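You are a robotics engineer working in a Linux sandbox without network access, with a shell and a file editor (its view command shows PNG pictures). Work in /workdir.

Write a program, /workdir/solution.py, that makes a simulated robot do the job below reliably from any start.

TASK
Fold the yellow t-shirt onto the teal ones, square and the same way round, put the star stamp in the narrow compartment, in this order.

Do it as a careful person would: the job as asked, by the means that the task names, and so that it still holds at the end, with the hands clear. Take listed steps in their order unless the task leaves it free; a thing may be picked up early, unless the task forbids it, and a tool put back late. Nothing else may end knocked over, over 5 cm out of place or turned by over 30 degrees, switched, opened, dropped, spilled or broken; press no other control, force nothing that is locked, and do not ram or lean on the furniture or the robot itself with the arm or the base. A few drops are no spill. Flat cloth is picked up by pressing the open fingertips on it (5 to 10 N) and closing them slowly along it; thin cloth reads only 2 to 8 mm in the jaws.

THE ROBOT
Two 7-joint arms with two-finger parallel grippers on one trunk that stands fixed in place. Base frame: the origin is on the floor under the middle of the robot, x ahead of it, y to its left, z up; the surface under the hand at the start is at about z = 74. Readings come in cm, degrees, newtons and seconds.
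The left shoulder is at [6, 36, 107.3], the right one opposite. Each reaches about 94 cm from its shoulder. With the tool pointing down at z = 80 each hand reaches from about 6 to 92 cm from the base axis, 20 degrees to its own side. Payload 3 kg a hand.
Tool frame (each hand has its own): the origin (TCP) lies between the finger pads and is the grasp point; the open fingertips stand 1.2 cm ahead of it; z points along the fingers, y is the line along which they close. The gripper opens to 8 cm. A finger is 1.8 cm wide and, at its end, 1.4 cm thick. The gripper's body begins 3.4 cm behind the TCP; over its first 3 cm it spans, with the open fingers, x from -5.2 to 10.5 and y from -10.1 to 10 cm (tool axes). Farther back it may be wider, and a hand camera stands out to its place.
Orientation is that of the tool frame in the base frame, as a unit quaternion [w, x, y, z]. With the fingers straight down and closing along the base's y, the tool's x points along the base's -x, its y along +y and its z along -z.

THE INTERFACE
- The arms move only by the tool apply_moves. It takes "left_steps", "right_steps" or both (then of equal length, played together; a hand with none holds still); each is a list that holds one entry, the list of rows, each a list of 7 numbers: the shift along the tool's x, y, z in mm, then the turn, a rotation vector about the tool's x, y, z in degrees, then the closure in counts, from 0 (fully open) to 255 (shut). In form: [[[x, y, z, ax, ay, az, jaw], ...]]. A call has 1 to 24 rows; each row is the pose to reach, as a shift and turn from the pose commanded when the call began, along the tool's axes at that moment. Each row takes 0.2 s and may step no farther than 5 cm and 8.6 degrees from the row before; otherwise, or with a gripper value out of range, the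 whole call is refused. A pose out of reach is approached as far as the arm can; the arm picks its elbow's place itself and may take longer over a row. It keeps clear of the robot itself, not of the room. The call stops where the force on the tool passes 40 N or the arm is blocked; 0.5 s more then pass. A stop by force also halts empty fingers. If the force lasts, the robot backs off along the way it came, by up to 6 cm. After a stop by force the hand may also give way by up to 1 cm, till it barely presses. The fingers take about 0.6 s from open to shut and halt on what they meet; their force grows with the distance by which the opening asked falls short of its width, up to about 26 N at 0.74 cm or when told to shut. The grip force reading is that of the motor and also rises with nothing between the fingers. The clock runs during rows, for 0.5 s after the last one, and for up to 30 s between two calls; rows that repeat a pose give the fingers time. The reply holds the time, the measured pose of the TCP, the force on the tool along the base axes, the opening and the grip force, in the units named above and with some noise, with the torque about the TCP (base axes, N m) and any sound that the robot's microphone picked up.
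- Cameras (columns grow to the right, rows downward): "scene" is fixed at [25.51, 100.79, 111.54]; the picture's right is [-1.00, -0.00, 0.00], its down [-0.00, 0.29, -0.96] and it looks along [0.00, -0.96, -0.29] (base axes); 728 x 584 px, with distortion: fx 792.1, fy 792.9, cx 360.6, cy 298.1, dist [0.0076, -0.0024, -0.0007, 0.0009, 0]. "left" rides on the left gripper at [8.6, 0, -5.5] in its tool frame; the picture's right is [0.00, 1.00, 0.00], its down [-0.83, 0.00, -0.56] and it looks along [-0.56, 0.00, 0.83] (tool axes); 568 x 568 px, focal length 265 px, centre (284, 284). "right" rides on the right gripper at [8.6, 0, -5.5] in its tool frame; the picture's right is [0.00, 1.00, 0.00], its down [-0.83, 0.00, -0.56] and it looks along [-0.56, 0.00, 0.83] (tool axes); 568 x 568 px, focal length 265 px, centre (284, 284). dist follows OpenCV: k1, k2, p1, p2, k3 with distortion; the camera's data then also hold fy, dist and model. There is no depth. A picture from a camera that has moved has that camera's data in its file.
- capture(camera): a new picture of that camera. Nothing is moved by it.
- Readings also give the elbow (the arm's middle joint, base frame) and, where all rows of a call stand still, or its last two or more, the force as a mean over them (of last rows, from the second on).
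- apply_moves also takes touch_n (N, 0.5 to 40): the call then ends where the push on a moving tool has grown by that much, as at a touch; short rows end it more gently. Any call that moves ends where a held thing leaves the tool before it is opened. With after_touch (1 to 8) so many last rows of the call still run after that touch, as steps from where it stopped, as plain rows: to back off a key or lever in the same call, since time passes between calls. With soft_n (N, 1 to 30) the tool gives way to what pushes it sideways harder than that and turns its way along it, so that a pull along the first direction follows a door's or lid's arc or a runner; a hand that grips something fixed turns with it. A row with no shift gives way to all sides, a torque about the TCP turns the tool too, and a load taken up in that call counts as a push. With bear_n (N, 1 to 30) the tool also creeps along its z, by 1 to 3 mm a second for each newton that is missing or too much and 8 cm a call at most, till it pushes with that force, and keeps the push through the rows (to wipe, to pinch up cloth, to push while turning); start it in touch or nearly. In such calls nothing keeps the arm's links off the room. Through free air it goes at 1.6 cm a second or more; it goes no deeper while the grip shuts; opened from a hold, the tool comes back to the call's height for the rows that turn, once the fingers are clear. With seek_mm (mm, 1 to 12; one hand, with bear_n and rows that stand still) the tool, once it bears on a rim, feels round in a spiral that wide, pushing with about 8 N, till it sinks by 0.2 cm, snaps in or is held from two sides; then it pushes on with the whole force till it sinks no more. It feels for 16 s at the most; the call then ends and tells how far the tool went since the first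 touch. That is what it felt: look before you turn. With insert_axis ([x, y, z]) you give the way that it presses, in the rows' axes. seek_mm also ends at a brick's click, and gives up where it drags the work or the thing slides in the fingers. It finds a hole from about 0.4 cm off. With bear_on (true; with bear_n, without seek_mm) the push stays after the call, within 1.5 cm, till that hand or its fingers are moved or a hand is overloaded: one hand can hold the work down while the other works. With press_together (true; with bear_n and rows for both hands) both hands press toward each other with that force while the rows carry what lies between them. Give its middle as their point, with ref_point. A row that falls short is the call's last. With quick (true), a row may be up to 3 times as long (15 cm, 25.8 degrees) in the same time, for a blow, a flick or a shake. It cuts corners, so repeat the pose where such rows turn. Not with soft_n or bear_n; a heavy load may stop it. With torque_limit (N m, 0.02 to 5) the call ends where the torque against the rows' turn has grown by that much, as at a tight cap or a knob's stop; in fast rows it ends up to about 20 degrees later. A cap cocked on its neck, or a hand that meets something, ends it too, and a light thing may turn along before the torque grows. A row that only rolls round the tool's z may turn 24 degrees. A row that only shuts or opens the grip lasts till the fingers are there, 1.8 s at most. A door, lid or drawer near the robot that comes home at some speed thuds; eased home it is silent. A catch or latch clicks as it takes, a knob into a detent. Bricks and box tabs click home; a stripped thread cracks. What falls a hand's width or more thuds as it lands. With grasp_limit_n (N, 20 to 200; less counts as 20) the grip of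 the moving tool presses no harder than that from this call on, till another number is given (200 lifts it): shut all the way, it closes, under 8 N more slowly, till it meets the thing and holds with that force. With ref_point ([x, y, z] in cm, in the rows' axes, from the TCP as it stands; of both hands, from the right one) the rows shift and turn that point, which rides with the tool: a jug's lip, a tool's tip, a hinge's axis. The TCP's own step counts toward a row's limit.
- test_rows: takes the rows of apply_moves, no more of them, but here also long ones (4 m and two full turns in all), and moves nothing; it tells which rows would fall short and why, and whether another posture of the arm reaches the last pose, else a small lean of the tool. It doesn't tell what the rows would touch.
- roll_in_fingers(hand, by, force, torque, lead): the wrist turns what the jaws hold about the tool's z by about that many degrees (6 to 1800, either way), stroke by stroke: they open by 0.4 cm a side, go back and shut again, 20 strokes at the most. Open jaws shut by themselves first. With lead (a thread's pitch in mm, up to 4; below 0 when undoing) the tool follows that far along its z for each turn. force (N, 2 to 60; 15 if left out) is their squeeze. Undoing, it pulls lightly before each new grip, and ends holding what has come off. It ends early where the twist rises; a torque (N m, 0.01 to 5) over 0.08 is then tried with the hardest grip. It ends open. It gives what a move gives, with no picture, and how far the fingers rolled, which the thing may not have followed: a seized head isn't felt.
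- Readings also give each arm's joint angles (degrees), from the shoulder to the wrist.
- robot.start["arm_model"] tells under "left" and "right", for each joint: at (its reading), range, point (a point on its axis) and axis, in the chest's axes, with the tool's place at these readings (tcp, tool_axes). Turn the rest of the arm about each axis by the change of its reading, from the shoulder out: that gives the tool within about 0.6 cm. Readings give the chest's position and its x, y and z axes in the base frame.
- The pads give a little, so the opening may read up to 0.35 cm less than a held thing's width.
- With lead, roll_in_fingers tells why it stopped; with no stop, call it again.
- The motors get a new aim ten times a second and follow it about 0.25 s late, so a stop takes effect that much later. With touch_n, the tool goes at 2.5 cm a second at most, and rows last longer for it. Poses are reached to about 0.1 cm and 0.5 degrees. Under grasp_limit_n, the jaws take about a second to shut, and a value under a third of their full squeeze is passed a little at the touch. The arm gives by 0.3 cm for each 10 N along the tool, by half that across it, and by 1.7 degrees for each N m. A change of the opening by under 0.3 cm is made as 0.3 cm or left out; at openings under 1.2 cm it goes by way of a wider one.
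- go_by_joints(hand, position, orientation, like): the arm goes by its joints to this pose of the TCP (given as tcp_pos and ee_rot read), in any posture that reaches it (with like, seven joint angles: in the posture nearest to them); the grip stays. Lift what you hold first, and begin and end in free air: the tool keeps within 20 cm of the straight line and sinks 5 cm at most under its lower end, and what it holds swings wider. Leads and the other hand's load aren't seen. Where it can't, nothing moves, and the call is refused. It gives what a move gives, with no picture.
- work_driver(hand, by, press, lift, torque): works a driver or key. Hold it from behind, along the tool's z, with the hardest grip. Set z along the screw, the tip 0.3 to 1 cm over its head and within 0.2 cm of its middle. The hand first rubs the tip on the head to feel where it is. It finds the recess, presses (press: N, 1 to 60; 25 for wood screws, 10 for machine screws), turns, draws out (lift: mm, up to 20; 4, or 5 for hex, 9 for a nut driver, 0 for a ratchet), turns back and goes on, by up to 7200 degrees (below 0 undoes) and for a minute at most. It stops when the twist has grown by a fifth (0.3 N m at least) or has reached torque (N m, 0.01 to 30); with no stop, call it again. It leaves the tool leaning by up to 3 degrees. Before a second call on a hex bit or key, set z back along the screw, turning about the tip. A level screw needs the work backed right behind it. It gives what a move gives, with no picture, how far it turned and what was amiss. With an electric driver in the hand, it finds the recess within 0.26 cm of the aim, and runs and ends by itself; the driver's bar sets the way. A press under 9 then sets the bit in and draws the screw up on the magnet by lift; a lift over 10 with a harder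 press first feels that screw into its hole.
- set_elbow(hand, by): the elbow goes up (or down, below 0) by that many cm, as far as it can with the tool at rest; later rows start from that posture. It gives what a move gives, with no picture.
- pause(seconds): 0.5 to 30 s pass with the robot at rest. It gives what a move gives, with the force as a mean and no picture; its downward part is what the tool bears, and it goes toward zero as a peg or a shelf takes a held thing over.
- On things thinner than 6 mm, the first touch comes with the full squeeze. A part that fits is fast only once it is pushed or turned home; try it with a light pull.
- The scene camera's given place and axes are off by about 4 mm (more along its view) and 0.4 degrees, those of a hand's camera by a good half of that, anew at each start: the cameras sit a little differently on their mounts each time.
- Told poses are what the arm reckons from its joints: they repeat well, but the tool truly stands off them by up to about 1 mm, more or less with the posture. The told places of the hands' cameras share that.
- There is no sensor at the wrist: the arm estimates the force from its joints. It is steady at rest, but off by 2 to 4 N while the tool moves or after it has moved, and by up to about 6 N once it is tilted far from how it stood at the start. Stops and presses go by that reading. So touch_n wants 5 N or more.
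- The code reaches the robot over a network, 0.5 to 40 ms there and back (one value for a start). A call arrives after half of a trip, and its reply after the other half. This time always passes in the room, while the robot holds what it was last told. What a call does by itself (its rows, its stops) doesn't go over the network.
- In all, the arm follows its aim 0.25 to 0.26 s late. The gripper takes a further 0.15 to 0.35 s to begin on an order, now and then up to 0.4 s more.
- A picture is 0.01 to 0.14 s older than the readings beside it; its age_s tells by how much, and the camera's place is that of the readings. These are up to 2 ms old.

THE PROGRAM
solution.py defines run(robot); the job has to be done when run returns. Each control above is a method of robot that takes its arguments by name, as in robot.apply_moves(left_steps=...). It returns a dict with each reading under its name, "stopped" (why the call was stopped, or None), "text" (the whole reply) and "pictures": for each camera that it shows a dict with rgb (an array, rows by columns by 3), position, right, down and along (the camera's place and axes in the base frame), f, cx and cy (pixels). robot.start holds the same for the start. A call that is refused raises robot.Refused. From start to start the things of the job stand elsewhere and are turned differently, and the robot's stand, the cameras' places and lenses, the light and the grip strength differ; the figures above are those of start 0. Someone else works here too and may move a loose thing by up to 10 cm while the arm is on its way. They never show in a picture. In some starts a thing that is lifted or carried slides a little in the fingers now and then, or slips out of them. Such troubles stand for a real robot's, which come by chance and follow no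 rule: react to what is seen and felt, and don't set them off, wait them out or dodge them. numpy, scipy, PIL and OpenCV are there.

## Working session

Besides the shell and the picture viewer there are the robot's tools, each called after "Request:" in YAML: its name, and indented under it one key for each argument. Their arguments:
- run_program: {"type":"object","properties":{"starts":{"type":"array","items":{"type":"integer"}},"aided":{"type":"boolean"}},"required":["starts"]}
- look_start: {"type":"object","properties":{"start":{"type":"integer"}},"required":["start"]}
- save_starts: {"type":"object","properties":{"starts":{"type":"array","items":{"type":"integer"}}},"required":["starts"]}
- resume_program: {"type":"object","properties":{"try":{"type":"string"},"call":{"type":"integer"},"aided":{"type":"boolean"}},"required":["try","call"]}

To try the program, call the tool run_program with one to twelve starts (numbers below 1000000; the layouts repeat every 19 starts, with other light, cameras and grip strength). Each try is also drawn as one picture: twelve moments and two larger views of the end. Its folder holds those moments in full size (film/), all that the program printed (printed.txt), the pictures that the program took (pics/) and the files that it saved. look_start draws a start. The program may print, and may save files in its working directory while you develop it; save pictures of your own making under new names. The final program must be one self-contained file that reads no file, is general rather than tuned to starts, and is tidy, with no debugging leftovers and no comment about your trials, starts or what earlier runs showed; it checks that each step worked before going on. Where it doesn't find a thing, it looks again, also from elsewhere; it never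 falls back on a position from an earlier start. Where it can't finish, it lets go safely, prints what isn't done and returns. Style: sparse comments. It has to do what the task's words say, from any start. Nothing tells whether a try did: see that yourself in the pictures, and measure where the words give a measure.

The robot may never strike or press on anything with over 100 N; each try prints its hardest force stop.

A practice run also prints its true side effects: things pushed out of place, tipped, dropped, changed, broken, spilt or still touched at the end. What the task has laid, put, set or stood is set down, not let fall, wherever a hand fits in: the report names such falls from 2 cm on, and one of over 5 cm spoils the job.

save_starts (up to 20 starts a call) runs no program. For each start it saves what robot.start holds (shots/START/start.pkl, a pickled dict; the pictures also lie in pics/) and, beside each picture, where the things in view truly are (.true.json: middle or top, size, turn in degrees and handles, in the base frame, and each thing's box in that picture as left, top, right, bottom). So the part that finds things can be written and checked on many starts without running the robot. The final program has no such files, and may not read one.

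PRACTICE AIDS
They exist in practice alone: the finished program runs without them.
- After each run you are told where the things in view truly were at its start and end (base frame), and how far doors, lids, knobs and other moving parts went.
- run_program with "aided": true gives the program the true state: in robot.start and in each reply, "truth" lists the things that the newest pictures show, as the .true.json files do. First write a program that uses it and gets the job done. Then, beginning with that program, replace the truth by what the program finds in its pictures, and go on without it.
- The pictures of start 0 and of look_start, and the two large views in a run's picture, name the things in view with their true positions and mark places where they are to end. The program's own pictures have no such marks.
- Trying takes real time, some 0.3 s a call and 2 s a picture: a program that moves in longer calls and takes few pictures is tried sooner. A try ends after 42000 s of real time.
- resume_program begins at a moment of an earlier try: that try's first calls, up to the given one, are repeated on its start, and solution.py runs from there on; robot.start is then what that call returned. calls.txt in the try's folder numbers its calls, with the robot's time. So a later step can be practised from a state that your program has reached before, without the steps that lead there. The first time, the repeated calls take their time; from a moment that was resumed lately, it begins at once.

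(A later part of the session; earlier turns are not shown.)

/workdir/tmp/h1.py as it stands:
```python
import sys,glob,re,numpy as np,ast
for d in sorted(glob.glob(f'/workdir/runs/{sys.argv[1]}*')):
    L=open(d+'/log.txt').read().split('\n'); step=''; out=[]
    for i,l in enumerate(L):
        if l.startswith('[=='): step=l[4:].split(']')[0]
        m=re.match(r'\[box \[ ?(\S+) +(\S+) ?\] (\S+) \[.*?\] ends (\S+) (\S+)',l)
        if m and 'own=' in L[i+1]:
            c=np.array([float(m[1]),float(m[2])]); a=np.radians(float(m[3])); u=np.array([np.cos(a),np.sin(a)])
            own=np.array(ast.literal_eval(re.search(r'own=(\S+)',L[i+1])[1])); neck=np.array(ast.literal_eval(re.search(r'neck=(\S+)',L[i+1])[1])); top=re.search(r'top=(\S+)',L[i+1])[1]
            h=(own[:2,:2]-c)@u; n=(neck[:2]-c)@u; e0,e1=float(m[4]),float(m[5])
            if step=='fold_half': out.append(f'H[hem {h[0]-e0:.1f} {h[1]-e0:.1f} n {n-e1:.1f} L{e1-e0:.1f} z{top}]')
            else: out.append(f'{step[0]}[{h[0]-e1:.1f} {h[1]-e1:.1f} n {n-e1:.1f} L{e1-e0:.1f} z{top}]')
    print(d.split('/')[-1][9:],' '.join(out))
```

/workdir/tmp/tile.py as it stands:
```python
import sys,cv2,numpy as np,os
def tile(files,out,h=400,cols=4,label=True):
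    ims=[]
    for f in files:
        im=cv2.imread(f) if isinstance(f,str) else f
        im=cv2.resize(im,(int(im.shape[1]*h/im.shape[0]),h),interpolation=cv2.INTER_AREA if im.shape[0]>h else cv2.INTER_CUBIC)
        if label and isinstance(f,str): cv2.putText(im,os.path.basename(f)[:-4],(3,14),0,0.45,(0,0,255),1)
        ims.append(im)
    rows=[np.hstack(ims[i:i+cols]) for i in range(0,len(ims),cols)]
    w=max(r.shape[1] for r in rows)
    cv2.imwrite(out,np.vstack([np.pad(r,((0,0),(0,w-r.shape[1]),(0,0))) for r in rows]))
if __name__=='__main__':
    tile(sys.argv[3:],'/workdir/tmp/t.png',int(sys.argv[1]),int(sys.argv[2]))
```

Request:
run_program:
  starts: [81,82,83,84,85,86,87,88,89,90,91,92]
  aided: true

```text
start 81: the program ran to its end; ended at 536 s after 233 calls; force stops 0; side effects: none; picture: runs/032_start81/film.png
truly, at the start (base frame, cm): yellow t-shirt middle [59.7, -41.5, 76.2], its own corners (two of the hem, then the upper outer ends) [[54.2, -42.8, 74.3], [60.2, -41.1, 74.2], [61.6, -48.3, 74.1], [57.8, -29.4, 74.2]], the middle of its top edge [64.9, -39.1, 74.2], 22% lying open; star stamp middle [34.2, 44.0, 77.1], turned -90.0 degrees; narrow compartment top [34.5, 18.4, 74.5], turned -72.0 degrees; folded teal t-shirt middle [49.7, 23.2, 77.6], turned -71.0 degrees; folded teal t-shirt middle [50.4, 23.6, 75.5], turned -72.0 degrees; shirt tray middle [46.7, 22.4, 74.8], turned -72.0 degrees
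truly, at the end (base frame, cm): yellow t-shirt middle [48.7, 22.6, 79.8], its own corners (two of the hem, then the upper outer ends) [[55.7, 27.6, 79.3], [57.1, 24.4, 79.3], [49.8, 25.2, 80.2], [43.4, 30.1, 79.4]], the middle of its top edge [58.3, 27.1, 78.8], 28% lying open; star stamp middle [34.9, 18.4, 77.6], turned -76.0 degrees; narrow compartment top [34.5, 18.4, 74.5], turned -72.0 degrees; towel middle [58.4, 69.0, 76.4], its own corners [[53.9, 81.5, 74.1], [64.0, 70.8, 74.1], [46.9, 60.8, 74.5], [61.0, 79.9, 76.7]], 16% lying open; folded teal t-shirt middle [49.8, 23.2, 77.6], turned -71.0 degrees; folded teal t-shirt middle [50.4, 23.6, 75.5], turned -72.0 degrees; shirt tray middle [46.8, 22.4, 74.8], turned -72.0 degrees
Not done: the stamp is not in the narrow compartment: too many tries

start 82: the program ran to its end; ended at 444 s after 203 calls; force stops 0; side effects: none; picture: runs/032_start82/film.png
truly, at the start (base frame, cm): yellow t-shirt middle [76.5, -55.8, 76.2], its own corners (two of the hem, then the upper outer ends) [[71.6, -58.4, 74.3], [76.8, -55.2, 74.2], [80.1, -61.8, 74.1], [71.4, -44.6, 74.2]], the middle of its top edge [80.8, -52.0, 74.2], 22% lying open; star stamp middle [43.2, 34.9, 77.1], turned -103.0 degrees; narrow compartment top [42.9, 12.6, 74.5], turned -87.0 degrees; folded teal t-shirt middle [58.8, 13.4, 77.6], turned -86.0 degrees; shirt tray middle [55.7, 13.4, 74.8], turned -87.0 degrees; folded teal t-shirt middle [59.7, 13.8, 75.5], turned -87.0 degrees
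truly, at the end (base frame, cm): yellow t-shirt middle [58.1, 13.3, 79.8], its own corners (two of the hem, then the upper outer ends) [[67.7, 19.2, 79.6], [67.1, 13.2, 79.3], [57.4, 14.0, 80.0], [60.6, 9.2, 79.7]], the middle of its top edge [68.9, 14.8, 78.8], 27% lying open; star stamp middle [43.1, 12.7, 77.6], turned -84.0 degrees; narrow compartment top [42.9, 12.6, 74.5], turned -87.0 degrees; towel middle [68.4, 59.0, 76.4], its own corners [[63.9, 71.5, 74.1], [73.9, 60.8, 74.1], [56.9, 50.8, 74.5], [71.0, 70.0, 76.7]], 16% lying open; folded teal t-shirt middle [58.8, 13.4, 77.6], turned -86.0 degrees; folded teal t-shirt middle [59.7, 13.8, 75.5], turned -87.0 degrees; shirt tray middle [55.7, 13.4, 74.8], turned -87.0 degrees

start 83: the program ran to its end; ended at 533 s after 242 calls; force stops 1, the hardest at 45 N; side effects: none; picture: runs/032_start83/film.png
truly, at the start (base frame, cm): yellow t-shirt middle [61.3, -54.9, 76.2], its own corners (two of the hem, then the upper outer ends) [[56.4, -57.5, 74.3], [61.7, -54.3, 74.2], [64.9, -60.9, 74.1], [56.4, -43.6, 74.2]], the middle of its top edge [65.7, -51.1, 74.2], 22% lying open; star stamp middle [36.7, 34.8, 77.1], turned -88.0 degrees; narrow compartment top [35.9, 18.7, 74.5], turned -91.0 degrees; folded teal t-shirt middle [51.9, 18.1, 77.6], turned -91.0 degrees; folded teal t-shirt middle [52.5, 18.1, 75.5], turned -92.0 degrees; shirt tray middle [48.8, 18.4, 74.8], turned -91.0 degrees
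truly, at the end (base frame, cm): yellow t-shirt middle [50.0, 18.6, 79.8], its own corners (two of the hem, then the upper outer ends) [[59.4, 20.4, 80.3], [60.6, 14.4, 79.7], [49.3, 22.0, 79.8], [50.5, 17.0, 79.1]], the middle of its top edge [60.1, 18.4, 79.3], 27% lying open; star stamp middle [35.9, 18.6, 77.6], turned -97.0 degrees; narrow compartment top [35.9, 18.7, 74.5], turned -91.0 degrees; folded teal t-shirt middle [51.7, 18.1, 77.6], turned -91.0 degrees; folded teal t-shirt middle [52.4, 18.1, 75.5], turned -92.0 degrees; shirt tray middle [48.8, 18.4, 74.8], turned -91.0 degrees

start 84: the program ran to its end; ended at 521 s after 226 calls; force stops 0; side effects: none; picture: runs/032_start84/film.png
truly, at the start (base frame, cm): yellow t-shirt middle [73.7, -53.7, 76.2], its own corners (two of the hem, then the upper outer ends) [[68.2, -54.4, 74.3], [74.2, -53.3, 74.2], [74.9, -60.6, 74.1], [73.0, -41.4, 74.2]], the middle of its top edge [79.1, -51.7, 74.2], 22% lying open; star stamp middle [37.1, 40.2, 77.1], turned -66.0 degrees; narrow compartment top [39.1, 17.7, 74.5], turned -97.0 degrees; folded teal t-shirt middle [54.9, 15.6, 77.6], turned -97.0 degrees; folded teal t-shirt middle [55.6, 15.1, 75.5], turned -98.0 degrees; shirt tray middle [51.9, 16.1, 74.8], turned -97.0 degrees
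truly, at the end (base frame, cm): yellow t-shirt middle [48.9, -27.9, 74.7], its own corners (two of the hem, then the upper outer ends) [[56.1, -22.9, 74.2], [34.8, -7.9, 75.5], [69.1, -16.3, 75.2], [40.3, -48.8, 74.8]], the middle of its top edge [60.3, -41.0, 74.3], 67% lying open; star stamp middle [37.1, 40.2, 77.1], turned -66.0 degrees; narrow compartment top [39.2, 17.7, 74.5], turned -97.0 degrees; towel middle [63.4, 64.0, 76.4], its own corners [[58.9, 76.5, 74.1], [68.9, 65.8, 74.1], [51.9, 55.8, 74.5], [66.0, 75.0, 76.7]], 16% lying open; folded teal t-shirt middle [55.0, 15.5, 77.6], turned -96.0 degrees; folded teal t-shirt middle [55.6, 15.1, 75.5], turned -98.0 degrees; shirt tray middle [51.9, 16.1, 74.8], turned -97.0 degrees
Not done: the shirt is not on the pile and the stamp is not put away: the right arm fell short

start 85: the program ran to its end; ended at 599 s after 276 calls; force stops 1, the hardest at 52 N; side effects: none; picture: runs/032_start85/film.png
truly, at the start (base frame, cm): yellow t-shirt middle [70.1, -44.8, 76.2], its own corners (two of the hem, then the upper outer ends) [[64.7, -46.2, 74.3], [70.6, -44.3, 74.2], [72.2, -51.5, 74.1], [67.9, -32.7, 74.2]], the middle of its top edge [75.2, -42.2, 74.2], 22% lying open; star stamp middle [49.4, 49.5, 77.1], turned -113.0 degrees; narrow compartment top [46.5, 31.1, 74.5], turned -95.0 degrees; folded teal t-shirt middle [62.3, 29.6, 77.6], turned -94.0 degrees; folded teal t-shirt middle [63.0, 29.3, 75.5], turned -95.0 degrees; shirt tray middle [59.3, 30.0, 74.8], turned -95.0 degrees
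truly, at the end (base frame, cm): yellow t-shirt middle [54.8, -14.5, 74.5], its own corners (two of the hem, then the upper outer ends) [[43.4, 11.5, 75.0], [59.4, -10.6, 75.0], [44.3, -34.2, 74.8], [75.2, -1.2, 74.2]], the middle of its top edge [67.3, -26.3, 74.2], 69% lying open; star stamp middle [49.4, 49.5, 77.1], turned -113.0 degrees; narrow compartment top [46.5, 31.1, 74.5], turned -95.0 degrees; folded teal t-shirt middle [62.3, 29.5, 77.6], turned -94.0 degrees; folded teal t-shirt middle [63.0, 29.2, 75.5], turned -95.0 degrees; shirt tray middle [59.3, 30.0, 74.8], turned -95.0 degrees; towel middle [73.4, 74.0, 76.4], its own corners [[68.9, 86.5, 74.1], [79.0, 75.8, 74.1], [61.9, 65.8, 74.5], [76.0, 84.9, 76.7]], 16% lying open
Not done: the shirt is not on the pile and the stamp is not put away: the front of the shirt is not on top

start 86: the program ran to its end; ended at 430 s after 199 calls; force stops 0; side effects: none; picture: runs/032_start86/film.png
truly, at the start (base frame, cm): yellow t-shirt middle [71.7, -38.8, 76.2], its own corners (two of the hem, then the upper outer ends) [[66.8, -41.3, 74.3], [72.1, -38.2, 74.2], [75.2, -44.9, 74.1], [66.9, -27.5, 74.2]], the middle of its top edge [76.2, -35.1, 74.2], 22% lying open; star stamp middle [46.4, 48.9, 77.1], turned -97.0 degrees; narrow compartment top [47.3, 30.1, 74.5], turned -94.0 degrees; folded teal t-shirt middle [63.2, 28.7, 77.6], turned -94.0 degrees; folded teal t-shirt middle [63.9, 28.4, 75.5], turned -95.0 degrees; shirt tray middle [60.2, 29.1, 74.8], turned -94.0 degrees
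truly, at the end (base frame, cm): yellow t-shirt middle [62.3, 28.8, 79.7], its own corners (two of the hem, then the upper outer ends) [[72.2, 31.0, 80.2], [73.5, 26.2, 79.6], [63.3, 32.3, 79.8], [65.2, 25.2, 79.6]], the middle of its top edge [72.5, 29.5, 79.3], 28% lying open; star stamp middle [47.2, 29.8, 77.6], turned -99.0 degrees; narrow compartment top [47.4, 30.1, 74.5], turned -94.0 degrees; folded teal t-shirt middle [63.2, 28.7, 77.6], turned -94.0 degrees; folded teal t-shirt middle [63.9, 28.4, 75.5], turned -95.0 degrees; shirt tray middle [60.2, 29.1, 74.8], turned -94.0 degrees; towel middle [73.3, 74.0, 76.4], its own corners [[68.9, 86.5, 74.1], [78.9, 75.8, 74.1], [61.9, 65.8, 74.5], [76.0, 85.0, 76.7]], 16% lying open

start 87: the program ran to its end; ended at 571 s after 228 calls; force stops 1, the hardest at 40 N; side effects: none; picture: runs/032_start87/film.png
truly, at the start (base frame, cm): yellow t-shirt middle [61.3, -60.6, 76.2], its own corners (two of the hem, then the upper outer ends) [[55.7, -61.2, 74.3], [61.8, -60.2, 74.2], [62.4, -67.5, 74.1], [60.7, -48.3, 74.2]], the middle of its top edge [66.7, -58.7, 74.2], 22% lying open; star stamp middle [36.2, 35.3, 77.1], turned -61.0 degrees; narrow compartment top [32.9, 16.9, 74.5], turned -98.0 degrees; folded teal t-shirt middle [48.6, 14.5, 77.6], turned -97.0 degrees; folded teal t-shirt middle [49.3, 13.9, 75.5], turned -99.0 degrees; shirt tray middle [45.6, 15.1, 74.8], turned -98.0 degrees
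truly, at the end (base frame, cm): yellow t-shirt middle [49.1, -23.1, 75.2], its own corners (two of the hem, then the upper outer ends) [[58.0, -21.9, 75.0], [59.6, -25.3, 74.9], [50.7, -19.9, 76.2], [49.8, -16.5, 74.9]], the middle of its top edge [59.8, -24.1, 74.7], 26% lying open; star stamp middle [36.2, 35.3, 77.1], turned -61.0 degrees; narrow compartment top [32.9, 16.9, 74.5], turned -98.0 degrees; towel middle [58.4, 59.0, 76.4], its own corners [[53.9, 71.5, 74.1], [63.9, 60.8, 74.1], [46.9, 50.8, 74.5], [61.0, 70.0, 76.7]], 16% lying open; folded teal t-shirt middle [48.6, 14.5, 77.6], turned -97.0 degrees; folded teal t-shirt middle [49.3, 13.9, 75.5], turned -99.0 degrees; shirt tray middle [45.6, 15.1, 74.8], turned -98.0 degrees
Not done: the shirt is not on the pile and the stamp is not put away: too many tries

start 88: the program ran to its end; ended at 557 s after 235 calls; force stops 0; side effects: none; picture: runs/032_start88/film.png
truly, at the start (base frame, cm): yellow t-shirt middle [65.5, -46.5, 76.2], its own corners (two of the hem, then the upper outer ends) [[61.1, -49.9, 74.3], [65.8, -45.9, 74.2], [70.0, -51.9, 74.1], [58.8, -36.2, 74.2]], the middle of its top edge [69.2, -42.2, 74.2], 22% lying open; star stamp middle [42.0, 47.0, 77.1], turned -90.0 degrees; narrow compartment top [44.4, 27.7, 74.5], turned -95.0 degrees; folded teal t-shirt middle [60.2, 26.2, 77.6], turned -94.0 degrees; folded teal t-shirt middle [60.9, 25.8, 75.5], turned -95.0 degrees; shirt tray middle [57.2, 26.6, 74.8], turned -95.0 degrees
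truly, at the end (base frame, cm): yellow t-shirt middle [50.7, -8.6, 75.2], its own corners (two of the hem, then the upper outer ends) [[60.6, -4.8, 75.5], [60.0, -9.5, 74.5], [54.4, -3.4, 75.5], [52.4, -14.1, 74.9]], the middle of its top edge [61.3, -8.4, 75.3], 25% lying open; star stamp middle [42.0, 47.0, 77.1], turned -90.0 degrees; narrow compartment top [44.4, 27.7, 74.5], turned -95.0 degrees; folded teal t-shirt middle [60.2, 26.2, 77.6], turned -94.0 degrees; folded teal t-shirt middle [60.9, 25.8, 75.5], turned -95.0 degrees; shirt tray middle [57.2, 26.6, 74.8], turned -95.0 degrees; towel middle [68.3, 74.0, 76.4], its own corners [[63.9, 86.5, 74.1], [73.9, 75.8, 74.1], [56.9, 65.8, 74.5], [71.0, 85.0, 76.7]], 16% lying open
Not done: the shirt is not on the pile and the stamp is not put away: the left side is not folded well

start 89: the program ran to its end; ended at 466 s after 207 calls; force stops 0; side effects: none; picture: runs/032_start89/film.png
truly, at the start (base frame, cm): yellow t-shirt middle [72.5, -49.8, 76.2], its own corners (two of the hem, then the upper outer ends) [[67.3, -52.0, 74.3], [72.9, -49.2, 74.2], [75.5, -56.1, 74.1], [68.4, -38.2, 74.2]], the middle of its top edge [77.2, -46.4, 74.2], 22% lying open; star stamp middle [43.5, 47.0, 77.1], turned -113.0 degrees; narrow compartment top [41.7, 21.8, 74.5], turned -94.0 degrees; folded teal t-shirt middle [57.5, 20.4, 77.6], turned -94.0 degrees; folded teal t-shirt middle [58.2, 20.1, 75.5], turned -95.0 degrees; shirt tray middle [54.5, 20.8, 74.8], turned -94.0 degrees
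truly, at the end (base frame, cm): yellow t-shirt middle [57.0, 20.3, 79.9], its own corners (two of the hem, then the upper outer ends) [[64.7, 20.4, 80.1], [65.2, 18.5, 79.6], [61.2, 23.9, 80.9], [55.0, 28.6, 79.4]], the middle of its top edge [68.6, 19.8, 78.8], 27% lying open; star stamp middle [41.4, 21.7, 77.6], turned -97.0 degrees; narrow compartment top [41.7, 21.8, 74.5], turned -94.0 degrees; towel middle [68.4, 69.0, 76.4], its own corners [[63.9, 81.5, 74.1], [73.9, 70.8, 74.1], [56.9, 60.8, 74.5], [71.0, 80.0, 76.7]], 16% lying open; folded teal t-shirt middle [57.5, 20.4, 77.6], turned -94.0 degrees; folded teal t-shirt middle [58.2, 20.1, 75.5], turned -95.0 degrees; shirt tray middle [54.5, 20.8, 74.8], turned -94.0 degrees

start 90: the program ran to its end; ended at 443 s after 198 calls; force stops 0; side effects: none; picture: runs/032_start90/film.png
truly, at the start (base frame, cm): yellow t-shirt middle [66.4, -48.1, 76.2], its own corners (two of the hem, then the upper outer ends) [[61.5, -50.8, 74.3], [66.7, -47.5, 74.2], [70.1, -54.0, 74.1], [61.2, -36.9, 74.2]], the middle of its top edge [70.7, -44.3, 74.2], 22% lying open; star stamp middle [44.0, 51.3, 77.1], turned -98.0 degrees; narrow compartment top [42.3, 30.7, 74.5], turned -99.0 degrees; folded teal t-shirt middle [58.0, 28.1, 77.6], turned -98.0 degrees; folded teal t-shirt middle [58.6, 27.4, 75.5], turned -99.0 degrees; shirt tray middle [55.0, 28.7, 74.8], turned -99.0 degrees
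truly, at the end (base frame, cm): yellow t-shirt middle [56.6, 29.2, 79.9], its own corners (two of the hem, then the upper outer ends) [[67.2, 30.1, 79.5], [65.4, 27.4, 79.8], [57.6, 32.7, 79.9], [56.7, 33.3, 79.5]], the middle of its top edge [67.1, 27.7, 79.4], 27% lying open; star stamp middle [42.2, 30.8, 77.6], turned -97.0 degrees; narrow compartment top [42.3, 30.7, 74.5], turned -99.0 degrees; folded teal t-shirt middle [58.0, 28.1, 77.6], turned -98.0 degrees; folded teal t-shirt middle [58.6, 27.4, 75.5], turned -99.0 degrees; shirt tray middle [55.0, 28.7, 74.8], turned -99.0 degrees

start 91: the program ran to its end; ended at 579 s after 238 calls; force stops 1, the hardest at 45 N; side effects: none; picture: runs/032_start91/film.png
truly, at the start (base frame, cm): yellow t-shirt middle [72.7, -46.4, 76.2], its own corners (two of the hem, then the upper outer ends) [[67.1, -46.6, 74.3], [73.3, -46.0, 74.2], [73.4, -53.4, 74.1], [73.0, -34.1, 74.2]], the middle of its top edge [78.3, -44.9, 74.2], 22% lying open; star stamp middle [36.8, 44.3, 77.1], turned -115.0 degrees; narrow compartment top [38.8, 18.8, 74.5], turned -76.0 degrees; folded teal t-shirt middle [54.3, 22.3, 77.6], turned -76.0 degrees; folded teal t-shirt middle [55.0, 23.1, 75.5], turned -77.0 degrees; shirt tray middle [51.2, 21.8, 74.8], turned -76.0 degrees
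truly, at the end (base frame, cm): yellow t-shirt middle [47.6, -22.7, 74.5], its own corners (two of the hem, then the upper outer ends) [[67.3, -38.5, 75.3], [68.8, -7.3, 74.2], [37.9, 2.0, 75.2], [36.9, -46.7, 75.0]], the middle of its top edge [46.4, -22.8, 74.6], 74% lying open; star stamp middle [36.8, 44.3, 77.1], turned -115.0 degrees; narrow compartment top [38.8, 18.8, 74.5], turned -76.0 degrees; folded teal t-shirt middle [54.3, 22.3, 77.6], turned -76.0 degrees; folded teal t-shirt middle [55.0, 23.1, 75.5], turned -77.0 degrees; shirt tray middle [51.2, 21.8, 74.8], turned -76.0 degrees
Not done: the shirt is not on the pile and the stamp is not put away: the left side is not folded well

start 92: the program ran to its end; ended at 542 s after 220 calls; force stops 0; side effects: none; picture: runs/032_start92/film.png
truly, at the start (base frame, cm): yellow t-shirt middle [80.6, -44.7, 76.2], its own corners (two of the hem, then the upper outer ends) [[76.0, -47.8, 74.3], [80.9, -44.0, 74.2], [84.8, -50.3, 74.1], [74.5, -34.0, 74.2]], the middle of its top edge [84.6, -40.5, 74.2], 22% lying open; star stamp middle [47.4, 41.5, 77.1], turned -106.0 degrees; narrow compartment top [47.4, 17.1, 74.5], turned -84.0 degrees; folded teal t-shirt middle [63.2, 18.7, 77.6], turned -83.0 degrees; folded teal t-shirt middle [64.1, 19.4, 75.5], turned -84.0 degrees; shirt tray middle [60.1, 18.5, 74.8], turned -84.0 degrees
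truly, at the end (base frame, cm): yellow t-shirt middle [61.1, -20.6, 74.8], its own corners (two of the hem, then the upper outer ends) [[40.7, -31.0, 76.5], [40.1, -27.4, 75.8], [74.2, -15.8, 76.5], [69.6, -11.4, 75.4]], the middle of its top edge [80.2, -15.0, 74.2], 52% lying open; star stamp middle [47.4, 41.5, 77.1], turned -106.0 degrees; towel middle [73.4, 69.0, 76.4], its own corners [[68.9, 81.5, 74.1], [79.0, 70.8, 74.1], [61.9, 60.8, 74.5], [76.0, 79.9, 76.7]], 16% lying open; folded teal t-shirt middle [63.2, 18.7, 77.6], turned -83.0 degrees; folded teal t-shirt middle [64.1, 19.4, 75.5], turned -84.0 degrees; shirt tray middle [60.1, 18.5, 74.8], turned -84.0 degrees
Not done: the shirt is not on the pile and the stamp is not put away: the shirt slipped from the fingers
```

```bash
cd /workdir; python3 tmp/sum.py 032; python3 tmp/h1.py 032; grep RISE runs/032*/log.txt
```

```text
start81 t=535.8 r=5425  S(2.92,310) S(1.98,542) S(0.74,954) S(0.71,910) S(0.49,1048) S(0.46,1415) M~ L@127(0.31,1431) R(0.36,1100)[-0.2 -0.1] H@153<43.8x17.1 b1.1/0.7 -2d> T<21.9x17.7 b0.9/0.5 178d>*1.2 T<22.1x17.8 b1.2/0.3 3d>*0.9 K<21.9x17.8 b1.2/0.3 3d>*0.9 K<22.4x18.1 b0.9/0.3 21d>*1.{[-0.6 -0.1 0.6 -0.9] teal 0.0} P
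start82 t=443.7 r=3486  S(2.85,333) S(0.44,969) S(0.42,1098) S(0.82,1367) M~ L@78(0.66,1380) R(0.23,1097)[-0.6 0.6] H@104<43.6x17.9 b0.9/0.5 -2d> H@115<43.9x17.9 b1.1/0.9 10d> T#SHORT ['left'] [array([60.,46.,96.])] le##STOP the left arm fell short#![left arm fell short]#SHORT ['left'] [array([ 35.,-19., 88.])]##STOP the left arm fell short# T<20.8x18. b0.5/0.3 -166d>*-0.1 T<21.1x17.9 b0.7/0.3 7d>*0.2 K<21.1x17.9 b0.7/0.3 7d>*0.2 K<22.1x18.2 b0.9/0.3 9d>*-0.{[-0.7 -0.2 0.1 0.1] teal 0.0} P P
start83 t=533.1 r=5273  S(2.90,325) S(0.57,941)#STOP stopped in row 10 (right hand): the# S(0.49,1113) S(0.28,1464) M L@67 R(0.25,1086)[ 0.5 -1.8] H@90<44.3x17.3 b0.9/1.3 -6d> H@101<44.7x17.2 b0.9/1.2 6d> T<21.5x18.8 b0.5/0.4 -174d>*0.5 T<22.1x18.5 b0.7/0.3 9d>*0.5 K<22.0x18.5 b0.6/0.4 9d>*0.5 K<21.7x18.8 b0.5/0.6 -6d>*0.6{[ 0.8 -1.6 -0.5 2.3] teal 0.0} K<21.7x18.9 b0.8/0.6 -7d>*0.7{[ 0.4 -0.9 -0.3 2.3] teal 0.0} K<21.4x18.9 b1.4/0.8 -9d>*0.9{[-0.2 -1.5 -0.2 2.5] teal 0.0} K<21.4x19. b1.4/0.6 -5d>*0.8{[ 0. -1.7 -0.3 1.7] teal 0.0} P P
start84 t=520.8 r=5532  S(2.83,327) S(0.35,1137) S(0.43,1087) S(0.53,1356) M~ L@76(0.28,1414) R(0.32,1104)[-0.7 -0.2] H@102<43.9x17.5 b0.9/0.9 0d> T<20.9x18.2 b0.5/0.3 180d>*0.2 T<21.8x18. b0.8/0.4 -2d>*0.1 K<21.8x17.9 b0.8/0.3 -2d>*0.1 K<21.4x17.9 b0.8/0.5 -3d>*0.1 K<21.8x18. b0.9/0.3 -8d>*0.3{[-2.4 0.5 -0.6 0.3] teal 0.0}![Spoilt folded shirt lies out of reach] S(2.39,448)#SHORT ['right'] [array([ 53., 7.,119.])##STOP the right arm fell short#![right arm fell short] S(2.74,347)
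start85 t=599.4 r=5910  S(2.91,317) S(0.56,935) S(0.53,1103) S(0.26,1430) M~ L@75(0.25,1438) R(0.26,1118)[-0.3 0.7] H@101<43.6x16.8 b1.0/0.8 -4d> H@113<43.9x16.5 b0.8/0.9 9d>![pinch caught no cloth] H@129<43.0x17. b1.1/0.8 9d>![pinch caught no cloth] H@143<42.9x17. b1.2/0.8 8d> T<21.3x16.7 b0.3/0.9 -174d>*0.3 T<22.2x16.7 b0.7/0.4 3d>*0.1 K<22.3x16.7 b0.7/0.5 3d>*0.1#STOP stopped in row 4 (left hand): the f#![stopped in row 4 (left hand): force on tool pa] K<21.8x16.9 b0.7/0.5 4d>*0.2 K![Spoilt front of shirt is not on top] S(2.55,446) S(2.78,331)
start86 t=430.0 r=3598  S(2.91,317) S(0.59,943) S(0.44,1088) S(0.38,1409) M~ L@76(0.26,1431) R(0.27,1052)[-0.4 -1.9] H@102<43.7x17.6 b1.1/0.6 -4d> H@114<43.7x17.7 b0.9/0.6 8d> T<20.7x18. b0.6/0.4 -171d>*0.2 T<21.2x18.1 b0.5/0.7 7d>*0.6 K<21.3x18.1 b0.5/0.7 7d>*0.6 K<21.4x18.7 b0.4/0.2 2d>*0.4{[-0.4 -0.7 0.1 0.6] teal 0.0} P P
start87 t=570.8 r=5479  S(2.86,326) S(2.02,577)#STOP stopped in row 4 (right hand): the # S(0.64,914) S(0.60,1067) S(0.45,1411) S(0.78,943) S(0.46,1060) S(0.26,1466) M L@148 R(0.31,1116)[ 1. -0.8] H@171<44.4x17.3 b1.1/0.8 -3d> H@182<44.8x17.3 b1.0/0.5 8d> T<21.4x17.9 b0.8/0.3 -173d>*0.5 T<21.2x17.7 b0.5/0.4 2d>*0.2 K<21.1x17.7 b0.4/0.4 2d>*0.2
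start88 t=556.7 r=5576  S(2.83,320) S(0.79,805) S(0.56,921) S(0.59,1095) S(0.42,1411) M L@91 R(0.21,1171)[-0.3 3.8]![Spoilt left side is not folded well] S(0.21,1168) S(0.70,1041) S(0.36,1090) S(0.22,1454) M L@164 R(0.20,1100)[-1. 0.4] H@187<44.3x17.1 b0.9/0.8 -2d> T<21.8x17.7 b0.7/0.4 176d>*0.1 T<21.8x17.5 b0.7/0.8 1d>*0. K<21.7x17.5 b0.7/0.8 0d>*0.
start89 t=466.3 r=3884  S(2.89,324) S(0.56,931) S(0.56,1093) S(0.51,1419) M~ L@76(0.33,1435) R(0.26,1148)[1. 0.9] H@102<44.4x17.2 b1.1/0.9 -4d> T<22.4x17.7 b1.3/0.2 175d>*1. T<22.2x17.4 b1.0/0.3 -2d>*0.6 K<22.2x17.4 b1.0/0.2 -2d>*0.6 K<22.2x17.5 b1.0/0.2 -1d>*0.8 K<22.6x17.4 b0.6/0.2 -1d>*1.{[-0.8 0. 0.1 -1. ] teal 0.0} P P
start90 t=442.6 r=3812  S(2.90,323) S(0.51,977) S(0.52,1099) S(0.45,1375) M~ L@75(0.35,1426) R(0.20,1095)[-0.2 -0. ] H@101<44.3x17.5 b1.0/0.7 -0d>![pinch caught no cloth] H@116<42.7x18. b0.9/0.6 -1d> T<21.7x18.6 b1.1/0.4 179d>*-0.1 T<21.8x18.2 b1.0/0.3 -1d>*-0.3 K<21.8x18.1 b1.0/0.3 -1d>*-0.3 K<21.5x18.4 b1.0/0.3 -8d>*0.1{[-0.5 -1. -0.5 0.7] teal 0.0} P P
start91 t=578.6 r=5666  S(2.84,328) S(0.43,867) S(0.54,920) S(0.61,1057) S(0.43,1387) M L@92 R(0.29,1231)[0.2 6.2]![Spoilt left side is not folded well] S(0.28,1223) S(0.36,1129)#STOP stopped in row 10 (right hand): the# S(0.46,1107) S(0.39,1352) M~ L@177(0.65,1348) R(0.33,1237)[1.3 5.6]![Spoilt left side is not folded well] S(0.35,1222) S(0.25,1111)
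start92 t=542.4 r=5434  S(2.81,332) S(0.57,969)![shirt slipped from fingers] S(2.57,313) S(1.39,810) S(0.63,931) S(0.62,909) S(0.66,1085) S(0.54,1384) M~ L@170(0.57,1398) R(0.23,1140)[0.2 1.3] H@196<43.8x17.4 b0.9/0.7 -5d> H@207<43.9x17.4 b1.3/1.1 6d>
81 H[hem 1.8 1.7 n -0.6 L43.8 z76.7] t[-3.8 -3.4 n -1.0 L21.9 z78.1] t[-2.6 -2.3 n -0.5 L22.1 z77.7] s[-2.4 -2.1 n -0.3 L21.9 z77.7] s[-4.2 -4.0 n -1.9 L22.4 z81.8]
82 H[hem 0.9 1.9 n -0.3 L43.6 z76.4] H[hem 0.7 1.7 n -0.6 L43.9 z76.5] t[-1.0 -2.2 n -0.6 L20.8 z78.6] t[-0.4 -1.5 n -0.2 L21.1 z78.4] s[-0.4 -1.5 n -0.2 L21.1 z78.4] s[-1.5 -3.0 n -1.0 L22.1 z81.6]
83 H[hem 2.0 1.2 n -0.9 L44.3 z77.0] H[hem 2.0 0.9 n -1.1 L44.7 z76.9] t[-1.2 -0.4 n -3.8 L21.5 z78.5] t[-1.6 -0.6 n -2.5 L22.1 z78.6] s[-1.6 -0.6 n -2.5 L22.0 z78.6] s[-1.2 0.1 n -1.0 L21.7 z82.3] s[-2.0 -0.1 n -1.1 L21.7 z81.9] s[-2.5 -0.6 n -1.7 L21.4 z82.4] s[-2.6 -0.9 n -1.7 L21.4 z82.0]
84 H[hem 2.1 1.2 n -0.8 L43.9 z77.4] t[-2.0 -0.8 n -1.4 L20.9 z78.4] t[-1.4 -0.3 n -1.2 L21.8 z78.2] s[-1.4 -0.3 n -1.2 L21.8 z78.2] s[-1.1 0.1 n -1.1 L21.4 z78.3] s[-1.8 -1.4 n -1.5 L21.8 z82.1]
85 H[hem 1.0 1.3 n -0.9 L43.6 z76.9] H[hem 1.7 1.5 n -0.7 L43.9 z76.9] H[hem 2.0 1.7 n -0.9 L43.0 z77.0] H[hem 2.0 1.7 n -1.0 L42.9 z77.0] t[-1.2 -0.9 n -4.8 L21.3 z79.9] t[-1.6 -1.2 n -5.1 L22.2 z79.5] s[-1.5 -1.1 n -5.0 L22.3 z79.5] s[-0.9 -0.3 n -4.3 L21.8 z79.2]
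86 H[hem 1.8 0.7 n -1.0 L43.7 z76.8] H[hem 1.6 0.5 n -0.6 L43.7 z76.7] t[-1.1 -0.2 n -0.5 L20.7 z77.8] t[-1.4 -0.4 n -1.1 L21.2 z78.2] s[-1.4 -0.4 n -1.1 L21.3 z78.2] s[-1.2 -0.1 n -1.0 L21.4 z81.8]
87 H[hem 2.3 1.1 n -1.1 L44.4 z77.6] H[hem 2.7 1.4 n -0.8 L44.8 z77.6] t[-3.0 -1.4 n -0.9 L21.4 z78.5] t[-1.9 -0.4 n -0.1 L21.2 z77.8] s[-1.9 -0.4 n -0.1 L21.1 z77.8]
88 H[hem 1.5 2.4 n -0.7 L44.3 z76.7] t[-2.0 -2.6 n -0.8 L21.8 z78.1] t[-1.1 -1.6 n -0.4 L21.8 z78.0] s[-1.1 -1.6 n -0.4 L21.7 z78.0]
89 H[hem 2.0 2.1 n -0.8 L44.4 z77.1] t[-4.2 -4.2 n -1.3 L22.4 z78.5] t[-3.5 -3.5 n -0.8 L22.2 z78.1] s[-3.5 -3.5 n -0.8 L22.2 z78.1] s[-3.7 -3.7 n -0.8 L22.2 z77.7] s[-4.4 -3.9 n -0.5 L22.6 z82.2]
90 H[hem 1.4 2.5 n -0.7 L44.3 z77.0] H[hem 1.0 2.1 n -0.6 L42.7 z77.1] t[-2.2 -2.9 n -1.5 L21.7 z78.3] t[-1.3 -2.3 n -1.1 L21.8 z77.8] s[-1.3 -2.3 n -1.1 L21.8 z77.8] s[-1.4 -2.8 n -1.2 L21.5 z82.1]
91 
92 H[hem 1.1 1.7 n -0.9 L43.8 z77.2] H[hem 0.5 1.2 n -1.1 L43.9 z77.2]
runs/032_start81/log.txt:RISE 0.75
runs/032_start82/log.txt:RISE 0.45
runs/032_start83/log.txt:RISE 0.45
runs/032_start84/log.txt:RISE 0.45
runs/032_start85/log.txt:RISE 0.45
runs/032_start86/log.txt:RISE 0.45
runs/032_start87/log.txt:RISE 0.75
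runs/032_start88/log.txt:RISE 0.45
runs/032_start89/log.txt:RISE 0.75
runs/032_start90/log.txt:RISE 0.75
runs/032_start91/log.txt:RISE 0.45
runs/032_start92/log.txt:RISE 0.75
```

```bash
cd /workdir; ls runs/032_start88/v*.png runs/032_start91/v*.png | xargs -n1 basename | tr '\n' ' '; cat tmp/vs.py
```

```text
v01_heap.png v02_heap.png v03_pair.png v04_pair.png v05_side.png v06_bad.png v07_heap.png v08_pair.png v09_pair.png v10_side.png v11_side.png v12_box.png v13_box.png v14_box.png v15_box.png v01_heap.png v02_heap.png v03_pair.png v04_pair.png v05_side.png v06_bad.png v07_heap.png v08_pair.png v09_pair.png v10_smooth.png v11_side.png v12_bad.png v13_heap.png v14_pair.png import sys,glob,cv2,numpy as np; sys.path.insert(0,'/workdir/tmp')
from tile import tile
# vs.py H COLS spec...   spec = RUN_START[:a-b]
H,C=int(sys.argv[1]),int(sys.argv[2]); ims=[]
for spec in sys.argv[3:]:
    name,_,rng=spec.partition(':'); run,st=name.split('_')
    fs=sorted(glob.glob(f'/workdir/runs/{run}_start{st}/v*.png'))
    if rng:
        keep=[]
        for part in rng.split(','):
            a,_,b=part.partition('-'); keep+=list(range(int(a),int(b or a)+1))
        fs=[f for f in fs if int(f.split('/')[-1][1:3]) in keep]
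    for f in fs:
        im=cv2.resize(cv2.imread(f)[20:340,20:340],(H,H),interpolation=cv2.INTER_AREA); cv2.putText(im,st+' '+f.split('/')[-1][1:-4],(2,12),0,0.4,(0,0,200),1); ims.append(im)
tile(ims,'/workdir/tmp/t.png',H,C)
```

```bash
cd /workdir; grep -A28 -m1 "== smooth" runs/032_start91/log.txt | cut -c1-260
```

```text
[== smooth] t=230.3 c=92 r=2173
[slack [-2.3  7.6] sunk 0.7] t=230.3 c=92 r=2173
[slack [ 0.1 -0.2] sunk -0.6] t=230.3 c=92 r=2173
[== fold_left] t=230.3 c=92 r=2173
   (hover mismatch 0.0)
[touch left z=75.55 f=2.4] t=240.1 c=97 r=2229
[touch right z=75.50 f=1.0] t=242.0 c=98 r=2253
[pinched] t=245.0 c=99 r=2296 L=[68.5,-7.6,75.5] 0.36 R=[34.9,-10.2,75.4] 0.32 j=[28,65,10,42][17,23,15,72]
     own=[[35.4,-38.3,75.6],[34.3,-10.2,74.4],[71.2,-7.3,74.6],[68.6,-45.3,74.5]] neck=[76.6,-20.3,74.2] open=0.89 top=77.1
[over] t=250.0 c=101 r=2368 L=[68.4,-7.7,76.3] 0.36 R=[34.8,-9.4,76.2] 0.32 j=[29,64,10,42][17,22,17,69]
     own=[[29.3,-29.0,75.6],[34.3,-9.3,75.2],[71.0,-7.9,75.4],[61.6,-42.0,74.5]] neck=[73.5,-18.6,74.2] open=0.81 top=77.2
[== fold_right] t=252.9 c=102 r=2405
[upright right [-12.7,12.4,33.7,89.1,-1.1,95.3,21.4] -> [8.8,10.7,9.2,89.1,3.3,95.3,18.0]] t=260.3 c=105 r=2412
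[fit err=0.29 v=[30.7,-14.6,-6.5,91.8,14.8] area=1231] t=260.3 c=106 r=2413 L=[60.1,46.0,96.2] 8.0 R=[59.3,-17.8,116.4] 8.0 j=[-10,8,-1,-10][9,11,9,18]
     own=[[29.3,-29.0,75.6],[34.4,-11.7,76.2],[70.6,-10.1,76.1],[61.6,-42.0,74.5]] neck=[73.5,-18.7,74.2] open=0.81 top=77.1
[left crease off [0.2 6.2]] t=260.3 c=106 r=2413
[TROUBLE Spoilt the left side is not folded well] t=260.3 c=106 r=2413 L=[60.1,46.0,96.2] 8.0 R=[59.3,-17.8,116.4] 8.0 j=[-10,8,-1,-10][9,11,9,18]
     own=[[29.3,-29.0,75.6],[34.4,-11.7,76.2],[70.6,-10.1,76.1],[61.6,-42.0,74.5]] neck=[73.5,-18.7,74.2] open=0.81 top=77.1
[== spread] t=264.3 c=110 r=2417
[fit err=0.28 v=[30.5,-14.7,-6.4,91.8,14.8] area=1223] t=265.2 c=112 r=2419 L=[60.2,46.0,96.2] 8.0 R=[57.8,-19.9,120.2] 8.0 j=[-10,8,-1,-10][8,8,9,17]
     own=[[29.3,-29.0,75.6],[34.4,-11.7,76.2],[70.6,-10.1,76.1],[61.6,-42.0,74.5]] neck=[73.5,-18.7,74.2] open=0.81 top=77.1
[touch right z=75.39 f=0.5] t=275.4 c=116 r=2446
[pinched] t=278.3 c=117 r=2478 L=[60.1,46.0,96.3] 8.0 R=[60.7,-41.6,75.4] 0.29 j=[-10,8,-1,-10][-2,34,-4,75]
     own=[[29.4,-29.1,75.6],[34.4,-11.8,76.2],[70.6,-10.1,76.1],[60.7,-41.9,74.7]] neck=[73.4,-19.0,74.2] open=0.8 top=77.1
[tip [ 56.2 -18.1 110.2]] t=297.2 c=126 r=2718 L=[38.3,-4.4,112.9] 8.0 R=[50.0,-22.1,159.0] 0.27 j=[14,-24,44,-94][20,-5,-2,-147]
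     own=[[53.7,-22.2,125.2],[56.8,-18.6,109.9],[52.6,-28.4,112.8],[50.4,-22.0,158.3]] neck=[45.8,-23.9,135.2] open=0.14 top=159.6
[took] t=304.3 c=128 r=2809 L=[56.1,-18.3,111.4] 0.25 R=[50.0,-22.1,159.0] 0.27 j=[8,35,33,-146][20,-5,-2,-147]
     own=[[53.3,-22.3,125.3],[56.0,-18.8,109.8],[52.6,-28.2,112.7],[50.3,-22.0,158.4]] neck=[45.7,-24.0,135.2] open=0.13 top=159.6
[shaken] t=312.5 c=130 r=2937 L=[58.0,-0.5,118.1] 0.25 R=[57.9,-45.1,118.1] 0.27 j=[21,14,16,-52][13,-7,-22,-173]
```

```bash
cd /workdir; python3 tmp/vs.py 300 5 032_91:4-6,10-12 032_88:4-6,10
```

```text
(no output)
```

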